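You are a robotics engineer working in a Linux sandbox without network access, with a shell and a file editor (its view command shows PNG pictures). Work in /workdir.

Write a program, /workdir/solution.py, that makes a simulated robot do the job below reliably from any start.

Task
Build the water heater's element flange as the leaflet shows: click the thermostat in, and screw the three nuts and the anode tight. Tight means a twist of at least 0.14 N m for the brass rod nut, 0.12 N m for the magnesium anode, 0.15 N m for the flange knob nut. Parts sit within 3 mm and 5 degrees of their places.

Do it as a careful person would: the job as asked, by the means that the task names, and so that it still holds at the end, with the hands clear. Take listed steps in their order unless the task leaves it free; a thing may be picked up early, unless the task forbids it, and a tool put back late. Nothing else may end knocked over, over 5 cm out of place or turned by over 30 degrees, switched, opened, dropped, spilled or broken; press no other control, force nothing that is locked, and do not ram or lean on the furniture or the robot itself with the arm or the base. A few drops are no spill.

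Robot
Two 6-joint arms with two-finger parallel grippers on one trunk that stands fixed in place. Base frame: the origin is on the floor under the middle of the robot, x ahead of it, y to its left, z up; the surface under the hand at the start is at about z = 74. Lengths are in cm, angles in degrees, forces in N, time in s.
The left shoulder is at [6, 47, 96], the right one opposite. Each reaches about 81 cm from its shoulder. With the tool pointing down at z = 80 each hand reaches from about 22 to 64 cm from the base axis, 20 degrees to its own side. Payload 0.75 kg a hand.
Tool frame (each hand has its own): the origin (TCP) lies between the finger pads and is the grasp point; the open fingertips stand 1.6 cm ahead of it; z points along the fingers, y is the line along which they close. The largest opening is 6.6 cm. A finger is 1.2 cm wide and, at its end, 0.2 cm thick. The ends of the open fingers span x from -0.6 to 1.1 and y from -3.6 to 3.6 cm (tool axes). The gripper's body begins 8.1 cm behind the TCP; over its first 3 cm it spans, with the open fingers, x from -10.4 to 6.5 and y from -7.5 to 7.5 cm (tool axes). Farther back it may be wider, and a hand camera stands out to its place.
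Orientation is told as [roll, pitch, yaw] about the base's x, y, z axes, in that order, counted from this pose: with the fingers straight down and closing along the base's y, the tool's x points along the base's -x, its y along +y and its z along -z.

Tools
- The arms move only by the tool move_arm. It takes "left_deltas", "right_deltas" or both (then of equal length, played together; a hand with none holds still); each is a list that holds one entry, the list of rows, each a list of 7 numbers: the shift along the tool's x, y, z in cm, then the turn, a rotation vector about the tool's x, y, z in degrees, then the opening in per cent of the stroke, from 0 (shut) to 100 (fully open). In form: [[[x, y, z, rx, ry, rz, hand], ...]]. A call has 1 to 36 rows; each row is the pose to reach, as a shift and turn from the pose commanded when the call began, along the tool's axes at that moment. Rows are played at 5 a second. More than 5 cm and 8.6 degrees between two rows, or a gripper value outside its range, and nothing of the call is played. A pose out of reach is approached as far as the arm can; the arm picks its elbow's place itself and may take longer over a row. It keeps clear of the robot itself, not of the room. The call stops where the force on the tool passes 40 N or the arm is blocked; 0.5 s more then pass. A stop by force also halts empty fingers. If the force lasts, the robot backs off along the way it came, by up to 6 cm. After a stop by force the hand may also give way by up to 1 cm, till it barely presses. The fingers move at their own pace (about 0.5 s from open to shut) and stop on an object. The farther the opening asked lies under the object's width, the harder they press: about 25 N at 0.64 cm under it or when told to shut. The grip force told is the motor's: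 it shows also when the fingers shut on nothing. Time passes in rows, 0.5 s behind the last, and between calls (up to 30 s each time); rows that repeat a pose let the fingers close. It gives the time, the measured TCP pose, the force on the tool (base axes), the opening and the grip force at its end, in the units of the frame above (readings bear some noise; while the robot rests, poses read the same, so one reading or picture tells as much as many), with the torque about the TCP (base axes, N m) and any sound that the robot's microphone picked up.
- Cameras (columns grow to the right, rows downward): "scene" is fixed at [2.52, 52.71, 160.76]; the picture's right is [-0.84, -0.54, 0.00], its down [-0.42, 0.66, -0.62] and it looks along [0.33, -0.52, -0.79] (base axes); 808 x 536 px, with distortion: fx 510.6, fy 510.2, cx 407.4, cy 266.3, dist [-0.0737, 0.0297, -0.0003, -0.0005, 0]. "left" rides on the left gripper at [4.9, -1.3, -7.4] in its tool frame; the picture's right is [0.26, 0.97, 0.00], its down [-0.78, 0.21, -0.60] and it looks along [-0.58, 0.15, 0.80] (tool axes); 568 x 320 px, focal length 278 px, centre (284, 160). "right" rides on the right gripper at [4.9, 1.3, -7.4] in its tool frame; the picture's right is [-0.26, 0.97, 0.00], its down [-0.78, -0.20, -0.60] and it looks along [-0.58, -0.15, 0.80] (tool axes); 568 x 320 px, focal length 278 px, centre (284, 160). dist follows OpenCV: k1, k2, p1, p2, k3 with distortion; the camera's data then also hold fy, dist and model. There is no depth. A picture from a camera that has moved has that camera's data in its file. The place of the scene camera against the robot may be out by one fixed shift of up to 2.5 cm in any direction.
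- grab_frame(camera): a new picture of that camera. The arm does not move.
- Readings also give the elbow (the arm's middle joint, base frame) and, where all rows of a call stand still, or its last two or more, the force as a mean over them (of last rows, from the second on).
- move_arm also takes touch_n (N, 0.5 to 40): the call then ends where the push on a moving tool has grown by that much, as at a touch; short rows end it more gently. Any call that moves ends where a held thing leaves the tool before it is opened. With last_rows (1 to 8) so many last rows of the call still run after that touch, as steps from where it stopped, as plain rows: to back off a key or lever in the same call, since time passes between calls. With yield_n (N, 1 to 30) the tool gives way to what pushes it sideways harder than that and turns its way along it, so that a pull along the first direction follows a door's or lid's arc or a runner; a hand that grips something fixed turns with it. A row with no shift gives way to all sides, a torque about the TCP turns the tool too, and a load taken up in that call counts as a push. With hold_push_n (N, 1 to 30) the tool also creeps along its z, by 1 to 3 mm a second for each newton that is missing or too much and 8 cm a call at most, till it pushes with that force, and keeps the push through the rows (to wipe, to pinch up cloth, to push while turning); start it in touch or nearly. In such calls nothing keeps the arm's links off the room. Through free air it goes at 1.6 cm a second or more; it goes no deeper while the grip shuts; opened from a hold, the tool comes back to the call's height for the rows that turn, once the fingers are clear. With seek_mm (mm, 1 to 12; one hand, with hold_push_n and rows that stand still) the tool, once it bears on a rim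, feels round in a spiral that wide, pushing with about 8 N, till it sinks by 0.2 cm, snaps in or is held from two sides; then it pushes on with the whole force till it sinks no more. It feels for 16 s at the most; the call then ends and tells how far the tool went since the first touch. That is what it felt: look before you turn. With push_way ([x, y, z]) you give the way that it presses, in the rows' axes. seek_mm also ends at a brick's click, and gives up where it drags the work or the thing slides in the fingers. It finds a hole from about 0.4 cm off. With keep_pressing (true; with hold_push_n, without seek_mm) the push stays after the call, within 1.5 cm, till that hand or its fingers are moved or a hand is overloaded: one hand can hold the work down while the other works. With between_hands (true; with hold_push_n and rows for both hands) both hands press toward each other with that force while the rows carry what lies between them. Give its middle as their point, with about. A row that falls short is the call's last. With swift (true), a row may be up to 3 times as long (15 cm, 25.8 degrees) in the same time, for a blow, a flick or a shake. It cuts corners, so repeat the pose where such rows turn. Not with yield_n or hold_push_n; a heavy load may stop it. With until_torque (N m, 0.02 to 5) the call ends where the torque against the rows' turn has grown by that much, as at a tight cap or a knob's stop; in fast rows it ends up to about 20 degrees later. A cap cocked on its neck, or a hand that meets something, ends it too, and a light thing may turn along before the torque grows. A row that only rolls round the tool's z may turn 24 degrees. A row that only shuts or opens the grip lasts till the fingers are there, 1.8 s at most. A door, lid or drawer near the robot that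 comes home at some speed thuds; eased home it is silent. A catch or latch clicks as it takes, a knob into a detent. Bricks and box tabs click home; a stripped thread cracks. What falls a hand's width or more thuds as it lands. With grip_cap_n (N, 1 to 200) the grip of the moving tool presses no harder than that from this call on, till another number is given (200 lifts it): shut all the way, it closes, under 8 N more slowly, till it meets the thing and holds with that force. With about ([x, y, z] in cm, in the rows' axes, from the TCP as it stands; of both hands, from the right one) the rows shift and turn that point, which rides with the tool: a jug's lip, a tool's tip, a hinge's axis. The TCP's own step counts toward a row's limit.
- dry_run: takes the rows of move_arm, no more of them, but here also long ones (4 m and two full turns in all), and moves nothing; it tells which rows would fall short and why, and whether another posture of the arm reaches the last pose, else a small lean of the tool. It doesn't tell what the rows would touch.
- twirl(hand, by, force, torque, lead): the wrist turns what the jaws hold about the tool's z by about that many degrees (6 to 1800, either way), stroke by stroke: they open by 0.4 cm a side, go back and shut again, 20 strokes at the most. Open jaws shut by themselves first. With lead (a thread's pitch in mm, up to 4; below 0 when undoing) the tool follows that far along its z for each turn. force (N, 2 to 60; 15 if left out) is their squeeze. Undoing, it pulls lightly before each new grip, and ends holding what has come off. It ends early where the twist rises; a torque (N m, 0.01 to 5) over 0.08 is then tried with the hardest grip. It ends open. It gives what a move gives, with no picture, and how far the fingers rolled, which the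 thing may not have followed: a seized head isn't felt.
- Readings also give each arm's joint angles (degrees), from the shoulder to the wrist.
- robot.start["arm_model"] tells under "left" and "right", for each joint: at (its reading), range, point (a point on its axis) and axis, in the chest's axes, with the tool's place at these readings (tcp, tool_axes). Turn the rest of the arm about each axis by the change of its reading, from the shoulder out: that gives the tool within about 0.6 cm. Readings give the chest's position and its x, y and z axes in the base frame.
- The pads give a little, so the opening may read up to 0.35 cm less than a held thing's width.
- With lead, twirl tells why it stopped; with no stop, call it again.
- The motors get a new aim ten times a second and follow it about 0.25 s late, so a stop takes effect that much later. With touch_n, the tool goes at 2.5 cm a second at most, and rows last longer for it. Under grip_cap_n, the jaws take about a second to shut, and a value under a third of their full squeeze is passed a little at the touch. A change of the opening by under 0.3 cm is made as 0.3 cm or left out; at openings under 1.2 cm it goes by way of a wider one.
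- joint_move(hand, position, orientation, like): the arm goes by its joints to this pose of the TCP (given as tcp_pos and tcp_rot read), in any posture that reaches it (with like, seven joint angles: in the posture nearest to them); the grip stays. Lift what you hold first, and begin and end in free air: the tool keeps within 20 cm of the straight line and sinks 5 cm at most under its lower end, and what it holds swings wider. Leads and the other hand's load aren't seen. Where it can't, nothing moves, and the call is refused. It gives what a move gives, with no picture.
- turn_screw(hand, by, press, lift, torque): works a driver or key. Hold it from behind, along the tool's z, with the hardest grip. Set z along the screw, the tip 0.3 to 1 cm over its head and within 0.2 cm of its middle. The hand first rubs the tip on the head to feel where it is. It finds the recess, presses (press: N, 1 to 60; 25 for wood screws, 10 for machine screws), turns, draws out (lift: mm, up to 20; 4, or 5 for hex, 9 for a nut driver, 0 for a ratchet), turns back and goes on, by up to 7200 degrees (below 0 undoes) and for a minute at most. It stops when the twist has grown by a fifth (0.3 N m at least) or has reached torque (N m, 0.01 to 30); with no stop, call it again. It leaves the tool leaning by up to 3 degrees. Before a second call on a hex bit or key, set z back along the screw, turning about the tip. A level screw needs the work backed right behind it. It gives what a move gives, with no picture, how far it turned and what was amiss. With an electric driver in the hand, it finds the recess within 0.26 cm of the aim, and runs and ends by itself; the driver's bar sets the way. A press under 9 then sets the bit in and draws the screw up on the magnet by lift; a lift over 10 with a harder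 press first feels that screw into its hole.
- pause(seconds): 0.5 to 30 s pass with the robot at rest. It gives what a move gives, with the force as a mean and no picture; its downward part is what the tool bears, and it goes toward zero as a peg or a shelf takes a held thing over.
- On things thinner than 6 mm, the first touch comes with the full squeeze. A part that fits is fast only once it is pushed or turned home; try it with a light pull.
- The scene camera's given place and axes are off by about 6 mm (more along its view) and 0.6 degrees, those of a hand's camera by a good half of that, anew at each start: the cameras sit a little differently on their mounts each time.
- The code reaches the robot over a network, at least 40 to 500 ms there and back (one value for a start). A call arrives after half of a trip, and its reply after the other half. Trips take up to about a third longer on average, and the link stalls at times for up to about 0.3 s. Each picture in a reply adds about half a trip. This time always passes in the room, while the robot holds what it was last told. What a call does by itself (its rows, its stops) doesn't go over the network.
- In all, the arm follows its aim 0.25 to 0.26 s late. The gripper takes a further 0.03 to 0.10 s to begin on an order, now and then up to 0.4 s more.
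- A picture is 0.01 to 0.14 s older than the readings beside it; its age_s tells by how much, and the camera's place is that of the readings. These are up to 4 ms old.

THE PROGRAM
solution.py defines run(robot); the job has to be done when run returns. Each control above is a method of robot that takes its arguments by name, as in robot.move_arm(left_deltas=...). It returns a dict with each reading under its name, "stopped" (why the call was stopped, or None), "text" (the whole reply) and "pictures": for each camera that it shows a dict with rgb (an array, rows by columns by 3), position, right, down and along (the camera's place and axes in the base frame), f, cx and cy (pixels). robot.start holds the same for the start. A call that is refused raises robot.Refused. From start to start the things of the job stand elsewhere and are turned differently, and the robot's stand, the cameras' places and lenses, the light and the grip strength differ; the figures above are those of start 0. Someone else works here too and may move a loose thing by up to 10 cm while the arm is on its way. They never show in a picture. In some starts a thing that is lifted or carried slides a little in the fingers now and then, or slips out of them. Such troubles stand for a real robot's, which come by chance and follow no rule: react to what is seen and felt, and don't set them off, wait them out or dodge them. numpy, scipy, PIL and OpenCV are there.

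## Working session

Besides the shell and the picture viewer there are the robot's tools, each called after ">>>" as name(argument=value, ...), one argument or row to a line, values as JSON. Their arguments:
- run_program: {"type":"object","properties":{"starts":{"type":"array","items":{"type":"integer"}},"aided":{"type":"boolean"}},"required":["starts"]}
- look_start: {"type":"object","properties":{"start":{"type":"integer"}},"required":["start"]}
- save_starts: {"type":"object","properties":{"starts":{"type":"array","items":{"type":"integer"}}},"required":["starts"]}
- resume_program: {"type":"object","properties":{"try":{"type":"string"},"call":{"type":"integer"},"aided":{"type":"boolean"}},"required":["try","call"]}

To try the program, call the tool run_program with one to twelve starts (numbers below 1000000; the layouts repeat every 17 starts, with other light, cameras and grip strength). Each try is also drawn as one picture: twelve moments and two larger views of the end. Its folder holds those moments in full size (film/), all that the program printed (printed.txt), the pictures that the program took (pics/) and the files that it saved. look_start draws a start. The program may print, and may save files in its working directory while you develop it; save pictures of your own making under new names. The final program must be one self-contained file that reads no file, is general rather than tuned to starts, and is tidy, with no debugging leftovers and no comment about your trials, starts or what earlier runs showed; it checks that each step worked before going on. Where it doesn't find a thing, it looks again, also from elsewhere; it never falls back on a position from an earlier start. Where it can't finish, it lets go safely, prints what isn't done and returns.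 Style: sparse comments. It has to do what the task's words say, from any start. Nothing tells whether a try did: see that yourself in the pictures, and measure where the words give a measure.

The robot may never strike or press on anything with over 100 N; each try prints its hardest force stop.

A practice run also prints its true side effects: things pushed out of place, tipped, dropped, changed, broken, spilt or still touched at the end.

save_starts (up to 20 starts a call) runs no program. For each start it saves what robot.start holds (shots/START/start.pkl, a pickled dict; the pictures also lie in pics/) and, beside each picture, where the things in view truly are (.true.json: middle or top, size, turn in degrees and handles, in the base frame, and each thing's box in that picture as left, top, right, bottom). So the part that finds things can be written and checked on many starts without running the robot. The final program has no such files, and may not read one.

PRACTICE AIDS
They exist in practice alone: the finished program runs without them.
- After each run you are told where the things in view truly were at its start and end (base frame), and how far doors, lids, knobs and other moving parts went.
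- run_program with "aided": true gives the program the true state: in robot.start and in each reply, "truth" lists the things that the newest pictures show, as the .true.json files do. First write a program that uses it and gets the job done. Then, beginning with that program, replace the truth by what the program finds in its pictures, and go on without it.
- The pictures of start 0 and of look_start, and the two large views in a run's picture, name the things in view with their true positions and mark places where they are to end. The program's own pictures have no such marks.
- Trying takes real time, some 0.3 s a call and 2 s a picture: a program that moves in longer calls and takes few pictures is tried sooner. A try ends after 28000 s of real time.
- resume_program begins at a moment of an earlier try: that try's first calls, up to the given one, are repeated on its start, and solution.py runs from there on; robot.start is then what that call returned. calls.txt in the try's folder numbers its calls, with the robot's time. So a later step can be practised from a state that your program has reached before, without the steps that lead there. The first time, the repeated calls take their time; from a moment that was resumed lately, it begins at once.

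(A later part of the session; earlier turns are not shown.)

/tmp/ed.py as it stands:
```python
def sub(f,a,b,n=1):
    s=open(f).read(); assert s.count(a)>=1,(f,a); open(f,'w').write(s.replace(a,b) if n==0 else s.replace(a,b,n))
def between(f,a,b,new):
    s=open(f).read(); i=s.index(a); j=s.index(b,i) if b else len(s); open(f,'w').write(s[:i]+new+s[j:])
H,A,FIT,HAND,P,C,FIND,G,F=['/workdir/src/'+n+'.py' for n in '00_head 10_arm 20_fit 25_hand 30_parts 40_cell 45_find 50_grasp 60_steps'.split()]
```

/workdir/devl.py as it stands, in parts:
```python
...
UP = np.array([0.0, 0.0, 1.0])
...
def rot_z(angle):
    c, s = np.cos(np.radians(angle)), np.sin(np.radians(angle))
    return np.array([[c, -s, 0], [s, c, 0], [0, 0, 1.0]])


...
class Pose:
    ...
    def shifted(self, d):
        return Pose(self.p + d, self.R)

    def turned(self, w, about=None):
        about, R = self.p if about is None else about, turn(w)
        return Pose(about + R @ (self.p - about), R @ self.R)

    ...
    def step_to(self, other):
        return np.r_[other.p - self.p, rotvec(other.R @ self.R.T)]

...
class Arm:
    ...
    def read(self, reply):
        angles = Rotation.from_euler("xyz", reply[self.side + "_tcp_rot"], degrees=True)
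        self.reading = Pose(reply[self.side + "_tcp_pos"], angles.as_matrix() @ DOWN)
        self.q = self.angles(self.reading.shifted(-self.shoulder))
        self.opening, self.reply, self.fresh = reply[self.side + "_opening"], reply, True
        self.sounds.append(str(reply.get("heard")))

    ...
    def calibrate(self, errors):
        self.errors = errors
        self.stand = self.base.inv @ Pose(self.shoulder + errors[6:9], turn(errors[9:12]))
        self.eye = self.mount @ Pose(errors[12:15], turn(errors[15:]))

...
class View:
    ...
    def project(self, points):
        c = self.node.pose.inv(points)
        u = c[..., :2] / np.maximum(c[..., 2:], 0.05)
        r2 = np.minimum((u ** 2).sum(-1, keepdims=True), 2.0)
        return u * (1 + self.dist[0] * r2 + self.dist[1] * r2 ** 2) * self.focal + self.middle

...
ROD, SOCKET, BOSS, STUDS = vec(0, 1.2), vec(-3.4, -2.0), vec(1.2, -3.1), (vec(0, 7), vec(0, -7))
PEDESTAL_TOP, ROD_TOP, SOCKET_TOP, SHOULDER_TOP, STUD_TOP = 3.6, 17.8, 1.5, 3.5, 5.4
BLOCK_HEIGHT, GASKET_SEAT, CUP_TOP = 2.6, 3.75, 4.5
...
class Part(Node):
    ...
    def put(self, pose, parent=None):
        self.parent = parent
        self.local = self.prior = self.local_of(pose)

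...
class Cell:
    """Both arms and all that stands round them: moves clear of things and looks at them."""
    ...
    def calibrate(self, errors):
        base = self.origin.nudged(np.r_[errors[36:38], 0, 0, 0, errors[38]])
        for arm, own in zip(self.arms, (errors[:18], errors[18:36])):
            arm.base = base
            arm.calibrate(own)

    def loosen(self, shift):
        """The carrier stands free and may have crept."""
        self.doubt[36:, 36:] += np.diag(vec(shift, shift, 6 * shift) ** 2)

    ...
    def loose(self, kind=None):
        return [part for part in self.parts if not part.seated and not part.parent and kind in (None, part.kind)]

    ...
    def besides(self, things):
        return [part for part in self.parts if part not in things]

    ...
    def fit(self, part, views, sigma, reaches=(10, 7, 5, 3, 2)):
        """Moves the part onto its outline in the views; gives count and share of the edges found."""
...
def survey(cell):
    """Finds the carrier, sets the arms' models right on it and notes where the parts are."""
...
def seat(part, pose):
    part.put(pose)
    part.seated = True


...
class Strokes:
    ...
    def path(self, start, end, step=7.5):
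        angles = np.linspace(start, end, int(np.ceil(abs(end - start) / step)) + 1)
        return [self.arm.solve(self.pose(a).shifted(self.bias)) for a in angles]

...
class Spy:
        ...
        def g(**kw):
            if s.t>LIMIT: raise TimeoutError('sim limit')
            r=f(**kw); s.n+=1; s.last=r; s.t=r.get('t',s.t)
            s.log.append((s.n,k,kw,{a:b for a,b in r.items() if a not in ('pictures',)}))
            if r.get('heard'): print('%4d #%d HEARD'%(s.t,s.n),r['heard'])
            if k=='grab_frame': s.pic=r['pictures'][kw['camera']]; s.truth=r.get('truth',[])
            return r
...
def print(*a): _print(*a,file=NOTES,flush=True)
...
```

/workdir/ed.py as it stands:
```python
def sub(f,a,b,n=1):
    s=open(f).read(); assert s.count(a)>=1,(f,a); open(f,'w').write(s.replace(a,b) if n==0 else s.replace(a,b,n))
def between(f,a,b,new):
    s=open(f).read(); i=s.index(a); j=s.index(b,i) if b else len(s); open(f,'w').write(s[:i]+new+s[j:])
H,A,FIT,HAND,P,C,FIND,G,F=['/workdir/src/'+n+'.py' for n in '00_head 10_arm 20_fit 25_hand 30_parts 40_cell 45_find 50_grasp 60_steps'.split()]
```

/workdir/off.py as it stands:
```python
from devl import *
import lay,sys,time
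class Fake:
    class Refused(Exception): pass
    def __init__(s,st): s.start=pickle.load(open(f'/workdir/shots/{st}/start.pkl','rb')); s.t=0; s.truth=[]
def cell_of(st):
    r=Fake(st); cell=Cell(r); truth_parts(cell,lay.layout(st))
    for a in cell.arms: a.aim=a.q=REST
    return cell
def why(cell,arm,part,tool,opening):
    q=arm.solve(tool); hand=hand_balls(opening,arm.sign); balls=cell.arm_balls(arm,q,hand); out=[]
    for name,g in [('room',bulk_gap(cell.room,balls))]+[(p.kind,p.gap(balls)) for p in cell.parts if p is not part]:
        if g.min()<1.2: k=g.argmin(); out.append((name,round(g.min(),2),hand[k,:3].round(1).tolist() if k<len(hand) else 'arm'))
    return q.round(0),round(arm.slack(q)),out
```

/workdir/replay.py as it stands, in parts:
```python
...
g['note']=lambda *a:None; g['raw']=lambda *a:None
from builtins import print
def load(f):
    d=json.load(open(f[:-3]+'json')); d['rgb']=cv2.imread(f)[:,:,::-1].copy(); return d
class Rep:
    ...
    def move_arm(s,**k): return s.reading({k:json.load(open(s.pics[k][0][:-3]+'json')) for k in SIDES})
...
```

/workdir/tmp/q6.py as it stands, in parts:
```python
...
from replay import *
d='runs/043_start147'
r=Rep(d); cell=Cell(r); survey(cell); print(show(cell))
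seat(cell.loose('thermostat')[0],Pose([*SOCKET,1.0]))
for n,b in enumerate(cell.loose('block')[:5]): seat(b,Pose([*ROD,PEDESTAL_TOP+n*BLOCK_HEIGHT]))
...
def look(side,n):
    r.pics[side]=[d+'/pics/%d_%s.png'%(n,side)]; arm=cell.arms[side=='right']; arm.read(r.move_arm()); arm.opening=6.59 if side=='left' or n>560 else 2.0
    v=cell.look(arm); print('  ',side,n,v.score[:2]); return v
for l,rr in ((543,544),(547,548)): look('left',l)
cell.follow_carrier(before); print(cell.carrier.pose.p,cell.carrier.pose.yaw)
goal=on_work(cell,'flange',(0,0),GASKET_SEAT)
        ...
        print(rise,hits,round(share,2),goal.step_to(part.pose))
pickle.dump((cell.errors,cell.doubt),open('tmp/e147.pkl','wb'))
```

```bash
cd /workdir && python - <<'EOF'
from ed import *
sub('tmp/q6.py',"r.pics[side]=[d+'/pics/%d_%s.png'%(n,side)];","r.pics[side]=[d+'/pics/%d_%s.png'%(n,side)]*2;")
sub('tmp/q6.py',"for l,rr in ((543,544),(547,548)): look('left',l)","r.pics['right']=[d+'/pics/553_right.png']*2\nfor l in (552,555,558): cell.loosen(0.3); look('left',l)")
EOF
python tmp/q6.py; sed -n 405,424p runs/043_start143/calls.txt | tr '\n' ';'; python - <<'EOF'
import cv2,glob,os,numpy as np
d='runs/043_start143'
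fs=sorted(glob.glob(d+'/pics/*.png'))[3:]
grabs=[int(l.split()[0]) for l in open(d+'/calls.txt') if 'grab' in l]
sel=[(c,f) for c,f in zip(grabs,fs) if 385<=c<=440 ]
print([c for c,f in sel])
ims=[]
for c,f in sel[:12]:
    im=cv2.imread(f)
    if 'scene' not in f: im=np.ascontiguousarray(im[::-1,::-1])
    im=cv2.resize(im,(400,225),interpolation=cv2.INTER_AREA); cv2.putText(im,'%d '%c+os.path.basename(f)[:-4],(130,16),0,0.55,(0,255,255),2); ims.append(im)
while len(ims)%4: ims.append(0*ims[0])
cv2.imwrite('tmp/a.png',np.vstack([np.hstack(ims[i:i+4]) for i in range(0,len(ims),4)]))
EOF
```

```text
a73(8,-37) b64(2,17) b52(3,37) b83(12,9) b64(-16,6) b47(21,8) b75(-17,37) f67(5,-22) g89(-16,-30) k71(4,-47) k64(2,-44) k70(-20,-10) n47(-24,22) t80(-9,35)
   left 552 (np.float64(278.0980763976695), np.float64(0.7703547822650124))
   left 555 (np.float64(244.66537185013294), np.float64(0.7693879617928708))
   left 558 (np.float64(220.7660064548254), np.float64(0.7746175665081593))
[-1.74 -1.38  0.  ] -10.039411934550225
   left 552 (np.float64(272.74585054814816), np.float64(0.745207241934831))
   right 553 (np.float64(49.73609327804297), np.float64(0.3916227817168738))
0 62.75302889943123 0.62 [ 0.17 -0.06  0.16 -0.26 -1.43 -0.01]
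0.5 63.70945349987596 0.62 [ 0.18 -0.06  0.14 -0.22 -1.69 -0.  ]
1 37.47248234599829 0.4 [ 0.16 -0.11  0.55  5.26 -3.42 -0.01]
1.6 35.88014160096645 0.35 [-0.1  -0.06  0.97 -4.96 -6.62  0.01]
   left 555 (np.float64(227.6023625433445), np.float64(0.7586745418111484))
   right 556 (np.float64(14.785470443428494), np.float64(0.22067866333475364))
0 69.81439860886894 0.62 [ 0.16 -0.04  0.17 -0.22 -0.96 -0.  ]
0.5 69.92214113363298 0.62 [ 0.13 -0.03  0.19 -0.54 -0.87  0.  ]
1 48.933706710347906 0.44 [ 0.15 -0.1   0.48 -1.42 -4.4  -0.01]
1.6 49.127855436177924 0.44 [-0.14 -0.05  0.78 -3.82 -3.95 -0.  ]
   left 558 (np.float64(217.76133504509926), np.float64(0.7889903443663017))
   right 559 (np.float64(21.66325467824936), np.float64(0.6189501336642674))
0 64.72343808913138 0.66 [ 0.15  0.02  0.1   0.44  0.37 -0.01]
0.5 61.53949558734894 0.62 [ 0.05  0.09  0.33 -1.39  1.77  0.  ]
1 53.75831783749163 0.53 [ 0.12 -0.02  0.35 -2.49  0.19  0.  ]
1.6 34.173859512349736 0.31 [ 0.17 -0.03  1.12  6.2  -2.26 -0.  ]
   left 558 (np.float64(215.4726481884718), np.float64(0.7750814683038554))
   right 562 (np.float64(267.0827459972352), np.float64(0.7764033313873115))
0 96.60332564590499 0.62 [ 0.12 -0.08  0.08 -0.01  0.15 -0.  ]
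0.5 91.15454660879914 0.58 [ 0.07 -0.09  0.21 -1.86  1.44 -0.  ]
1 62.264382560533704 0.43 [ 0.16 -0.11  0.47 -1.9  -5.12 -0.01]
1.6 67.26543318433687 0.41 [-0.01 -0.08  1.14 11.37  2.57 -0.  ]
   left 558 (np.float64(218.75078664533794), np.float64(0.7390229278558714))
   right 564 (np.float64(243.66345066018403), np.float64(0.8122115022006134))
0 93.57071014799294 0.61 [ 0.14 -0.08  0.09  0.09 -0.52  0.  ]
0.5 91.59706142987125 0.6 [ 0.14 -0.13  0.13 -0.67 -0.7   0.  ]
1 91.84321855939925 0.6 [ 0.14 -0.16  0.17 -1.62 -0.35  0.  ]
1.6 55.84740778199921 0.35 [ 0.    0.24  1.03 -7.76  0.38 -0.  ]
405 756.4 s grab_frame;406 756.8 s grab_frame;407 760.0 s move_arm;408 761.4 s move_arm;409 766.6 s move_arm;410 768.0 s move_arm;411 772.3 s move_arm;412 773.7 s move_arm;413 778.8 s move_arm;414 780.2 s move_arm;415 784.6 s move_arm;416 785.9 s move_arm;417 788.8 s move_arm;418 790.0 s move_arm;419 791.3 s move_arm;420 792.2 s joint_move;421 794.2 s move_arm;422 794.4 s grab_frame;423 794.8 s grab_frame;424 798.0 s move_arm;[390, 391, 405, 406, 422, 423, 433, 434, 437, 439]
```

View /workdir/tmp/a.png

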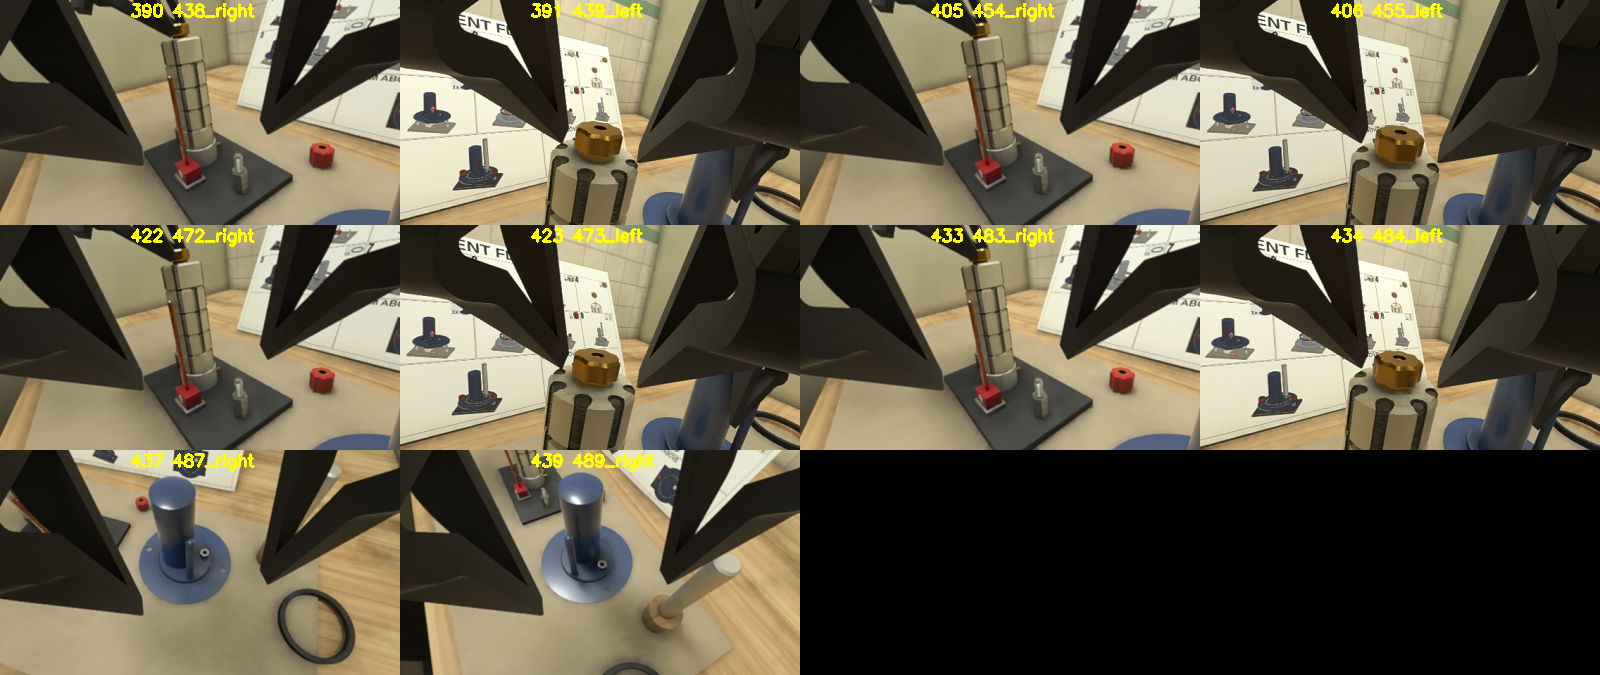

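```bash
cd /workdir && cat >> tmp/q6.py <<'EOF'
ims=[]; a=np.linspace(0,6.28,50)
for side,n in (('left',547),('left',555),('left',558),('right',562),('right',564),('right',559)):
    v=look(side,n); c=v.project(goal.p+0.6*UP); k=4
    im=cv2.resize((255*(v.rgb[:,:,::-1]/255.)**0.5).astype(np.uint8),None,fx=k,fy=k,interpolation=cv2.INTER_CUBIC)
    for z in (0,1.2):
        for u in v.project(goal(np.c_[5.58*np.cos(a),5.58*np.sin(a),0*a+z])): cv2.circle(im,(int((u[0]+.5)*k),int((u[1]+.5)*k)),2,(0,255,0),-1)
    im=cv2.getRectSubPix(im,(600,400),(float(np.clip(c[0]*k,300,568*k-300)),float(np.clip(c[1]*k,200,320*k-200))))
    ims.append(im[::-1,::-1])
cv2.imwrite('tmp/a.png',np.vstack([np.hstack(ims[i:i+3]) for i in (0,3)]))
EOF
python tmp/q6.py >/dev/null; grep -h "placed" runs/034_start*/notes.txt | grep -v "zzz" | awk 'NF' | head -0; for f in runs/034_start1{07,08,09,10,12,13}/notes.txt; do awk '/===== gasket/{p=1} /===== knob nut 1/{p=0} p&&/placed|check/' $f | tail -2 | cut -c1-150; done
```

```text
 809 #436/151 check 0.52 err [-0.05 -0.16 -0.26] yaw -49.2/-62.0 lean 2.5/2 [-0.01 -0.05 -0.11  2.24 -1.02  0.75]
 815 #441/153 placed 0.83 err [ 0.13 -0.06 -0.19] yaw -50.0/-62.0 lean 0.2/0 [ 0.06  0.03 -0.04  0.14  0.07  0.  ]
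 799 #426/144 check 0.58 err [ 0.01 -0.08 -0.27] yaw -30.2/205.0 lean 4.0/1 [ 0.1  -0.02 -0.32  2.02 -3.48 -0.2 ]
 805 #431/146 placed 0.84 err [ 0.03 -0.02 -0.19] yaw -30.0/206.0 lean 0.2/0 [ 0.08  0.01 -0.04 -0.1   0.18 -0.  ]
 686 #407/141 check 0.73 err [-0.01  0.05 -0.13] yaw 170.2/76.0 lean 0.2/1 [ 0.    0.02 -0.38  0.2  -0.12  0.17]
 690 #412/143 placed 0.80 err [ 0.13 -0.05 -0.2 ] yaw 170.0/77.0 lean 0.2/0 [ 0.03  0.02 -0.05  0.23  0.06 -0.  ]
 870 #463/163 check 0.59 err [ 0.14  0.   -0.31] yaw -30.2/102.0 lean 1.3/1 [ 0.2   0.09 -0.06 -0.18 -1.32 -0.23]
 877 #468/165 placed 0.82 err [ 0.21 -0.06 -0.22] yaw -30.0/102.0 lean 0.2/0 [ 0.06  0.02 -0.07  0.18 -0.02  0.  ]
 782 #449/155 check 0.53 err [ 0.06  0.08 -0.63] yaw -90.8/-74.0 lean 6.1/3 [ 0.06  0.16 -0.18  0.02 -6.07 -0.75]
 787 #454/157 placed 0.75 err [ 0.07 -0.01 -0.19] yaw -90.0/-76.0 lean 0.3/0 [ 0.1  -0.03 -0.04 -0.21  0.21 -0.  ]
 920 #503/179 check 0.73 err [ 0.01  0.03 -0.13] yaw -60.0/103.0 lean 0.3/0 [-0.04 -0.03 -0.48 -0.14 -0.28 -0.05]
 926 #508/181 placed 0.83 err [ 0.03  0.01 -0.16] yaw -60.0/103.0 lean 0.4/0 [-0.02 -0.05 -0.01 -0.02  0.36 -0.  ]
```

View /workdir/tmp/a.png

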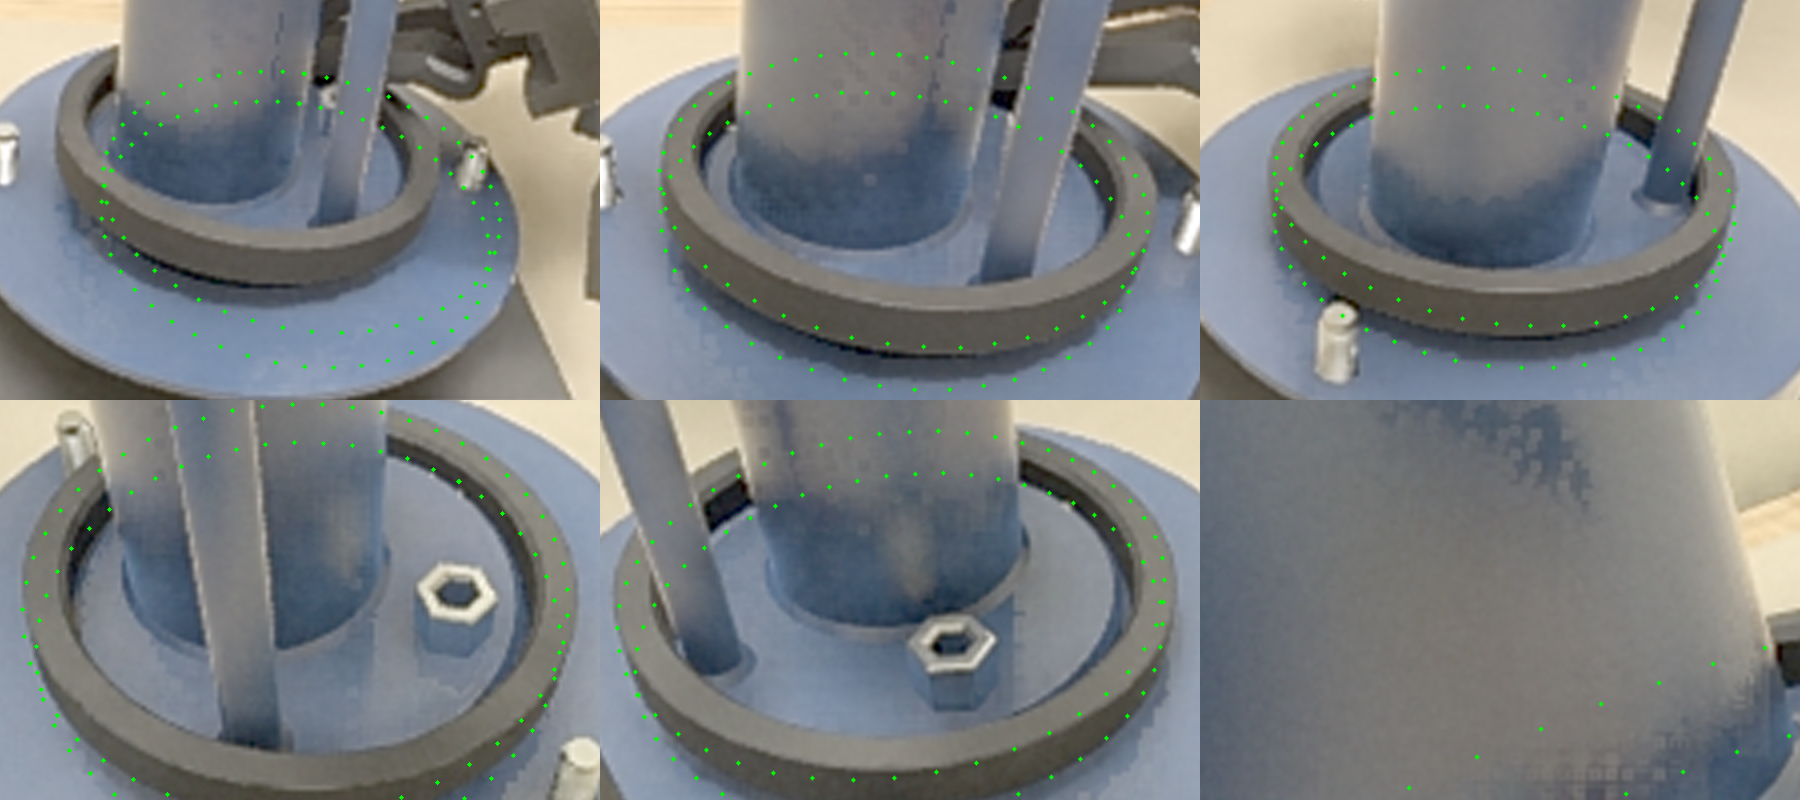

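```bash
cd /workdir && sed -n 1,14p t18.py && grep -H "CHECKPOINT flange\|CHECKPOINT gasket" runs/034_start*/notes.txt | sed 's/runs.034_start//; s/.notes.txt:CHECKPOINT//' | tr '\n' ';' && cat > tmp/q7.py <<'EOF'
import sys,io; sys.path.insert(0,'/workdir')
from replay import *
def judge(cell,part,goal,views,tag):
    out=[]
    for pose in [goal]+[goal.shifted(0.5*UP).turned(rot_z(a)@[5.3,0,0]) for a in range(0,360,45)]:
        part.put(pose); hits,share=cell.fit(part,views,[0.12,0.12,0.08,0.7,0.7,2],(4,3,2,2)); out.append((share*hits/(hits+4),goal.step_to(part.pose)))
    best=max(out[1:],key=lambda o:o[0]); print(tag,'seated %.2f'%out[0][0],out[0][1][:5],'caught %.2f'%best[0],best[1][:5],flush=True)
def look(cell,r,f,opening):
    side=f.split('_')[-1][:-4]; r.pics[side]=[f]*2; arm=cell.arms[side=='right']; arm.read(r.move_arm()); arm.opening=opening
    return cell.look(arm)
if sys.argv[1]=='147':
    d='runs/043_start147'; r=Rep(d); cell=Cell(r); survey(cell)
    seat(cell.loose('thermostat')[0],Pose([*SOCKET,1.0]))
    for n,b in enumerate(cell.loose('block')[:5]): seat(b,Pose([*ROD,PEDESTAL_TOP+n*BLOCK_HEIGHT]))
    cell.parts=cell.besides(cell.loose('nut')+cell.loose('block'))
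    f=cell.loose('flange')[0]; seat(f,Pose([0,0,SHOULDER_TOP])); f.datum=True
    cell.errors,cell.doubt=pickle.load(open('tmp/e147.pkl','rb')); cell.errors[36:]+=[-1.74,-1.38,-10]; cell.calibrate(cell.errors); cell.loosen(0.1)
    part=cell.loose('gasket')[0]; goal=Pose([0,0,GASKET_SEAT]); part.put(goal); r.pics['right']=[d+'/pics/553_right.png']*2
    for l,rr in ((552,553),(555,556),(558,559)):
        views=[look(cell,r,d+'/pics/%d_left.png'%l,6.59),look(cell,r,d+'/pics/%d_right.png'%rr,2.0)]; judge(cell,part,goal,views,l)
else:
  for st in sys.argv[1:]:
    d='runs/034_start'+st; r=Rep(d)
    class U(pickle.Unpickler):
        def persistent_load(s,k): return r if k=='robot' else r.start if k=='reply' else g[k]
        def find_class(s,m,n): return g[n] if n in g and not m.startswith(('numpy','builtins','scipy')) else super().find_class(m,n)
    n,(cell,)=U(open(d+'/ck_gasket.pkl','rb')).load()
    fs=sorted(glob.glob(d+'/pics/*.png'))[3:]; grabs=[int(l.split()[0]) for l in open(d+'/calls.txt') if 'grab' in l]
    two=[f for c,f in zip(grabs,fs) if c<=n][-2:]
    for f in two: r.pics[f.split('_')[-1][:-4]]=[f]*2
    part=[p for p in cell.parts if p.kind=='gasket'][0]; part.seated=False
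    judge(cell,part,part.pose,[look(cell,r,f,a.opening) for f,a in zip(two,cell.arms)],st)
EOF
(python tmp/q7.py 147 > tmp/o1.txt 2>&1 & python tmp/q7.py $(ls runs/034_start*/ck_gasket.pkl | sed 's/.*start//; s/\/.*//') > tmp/o2.txt 2>&1; wait); echo; cat tmp/o1.txt tmp/o2.txt
```

```text
from off import *
import devl,base64,io
from builtins import print
def load_ck(path,st=6):
    r=Fake(st); r.n=0
    class U(pickle.Unpickler):
        def persistent_load(s,k): return r if k=='robot' else r.start if k=='reply' else devl.__dict__[k]
    n,objs=U(open(path,'rb')).load(); return objs[0]
if __name__=='__main__':
    cell=load_ck('runs/034_start108/ck_knob_nut_1.pkl')
    print(cell.origin.p,cell.room[2],cell.errors[36:])
    p=cell.loose('knob')[0]; print(p.pose.p,p.middle,p.pose.lean)
    p.put(Pose([-22.89,-5.35,0.36],rot_z(177.9)@rot_y(90))); print(p.middle)
    goal=Pose([0,-7,4.57],rot_z(90)); start,end=Access(cell,p,p.pose),Access(cell,p,goal,5.3+3.2-4.57)
102 flange call 470;102 gasket call 511;103 flange call 520;103 gasket call 564;105 flange call 410;105 gasket call 466;107 flange call 407;107 gasket call 441;108 flange call 389;108 gasket call 431;109 flange call 378;109 gasket call 412;110 flange call 433;110 gasket call 468;112 flange call 402;112 gasket call 454;113 flange call 474;113 gasket call 508;114 flange call 408;114 gasket call 441;116 flange call 461;116 gasket call 515;118 flange call 406;118 gasket call 450;
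552 seated 0.45 [ 0.07 -0.    0.05  0.06  0.16] caught 0.39 [ 0.09 -0.07  0.45 -0.03 -4.79]
555 seated 0.57 [ 0.11  0.01  0.13  0.21 -0.61] caught 0.44 [ 0.07 -0.08  0.48 -3.56 -3.71]
558 seated 0.61 [0.15 0.01 0.06 0.28 0.13] caught 0.63 [0.09 0.03 0.52 0.74 5.1 ]
102 seated 0.37 [ 0.12 -0.1   0.05 -0.19  0.49] caught 0.48 [ 0.05 -0.07  0.55  0.13 -5.  ]
103 seated 0.88 [-0.01 -0.01 -0.03  0.05  0.13] caught 0.42 [-0.03 -0.07  0.38 -5.68  0.16]
105 seated 0.81 [ 0.03 -0.04 -0.04  0.14  0.06] caught 0.39 [-0.02 -0.12  0.49 -3.76  3.9 ]
107 seated 0.85 [ 0.05  0.03 -0.03  0.07  0.07] caught 0.40 [-0.03 -0.05  0.45 -0.2   5.42]
108 seated 0.84 [ 0.08  0.01 -0.03 -0.14  0.17] caught 0.40 [ 0.07 -0.04  0.38 -5.71 -0.07]
109 seated 0.83 [ 0.04  0.03 -0.04  0.04  0.17] caught 0.38 [-0.06 -0.05  0.44 -0.18  5.32]
110 seated 0.82 [ 0.05  0.01 -0.05  0.04 -0.04] caught 0.38 [-0.07 -0.05  0.48 -3.73  3.78]
112 seated 0.75 [ 0.1  -0.04 -0.03 -0.22  0.22] caught 0.40 [-0.11 -0.03  0.48 -3.68  3.78]
113 seated 0.83 [-0.02 -0.05 -0.01  0.03  0.32] caught 0.40 [-0.06 -0.12  0.43 -0.03  5.44]
114 seated 0.81 [-0.01  0.02 -0.03  0.02  0.29] caught 0.38 [-0.1  -0.07  0.45 -0.12  5.41]
116 seated 0.77 [ 0.04 -0.01 -0.04  0.03  0.1 ] caught 0.41 [-0.04 -0.1   0.45 -0.13  5.43]
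118 seated 0.82 [-0.    0.04 -0.03  0.17  0.13] caught 0.43 [-0.09 -0.02  0.47 -0.07  5.36]
```

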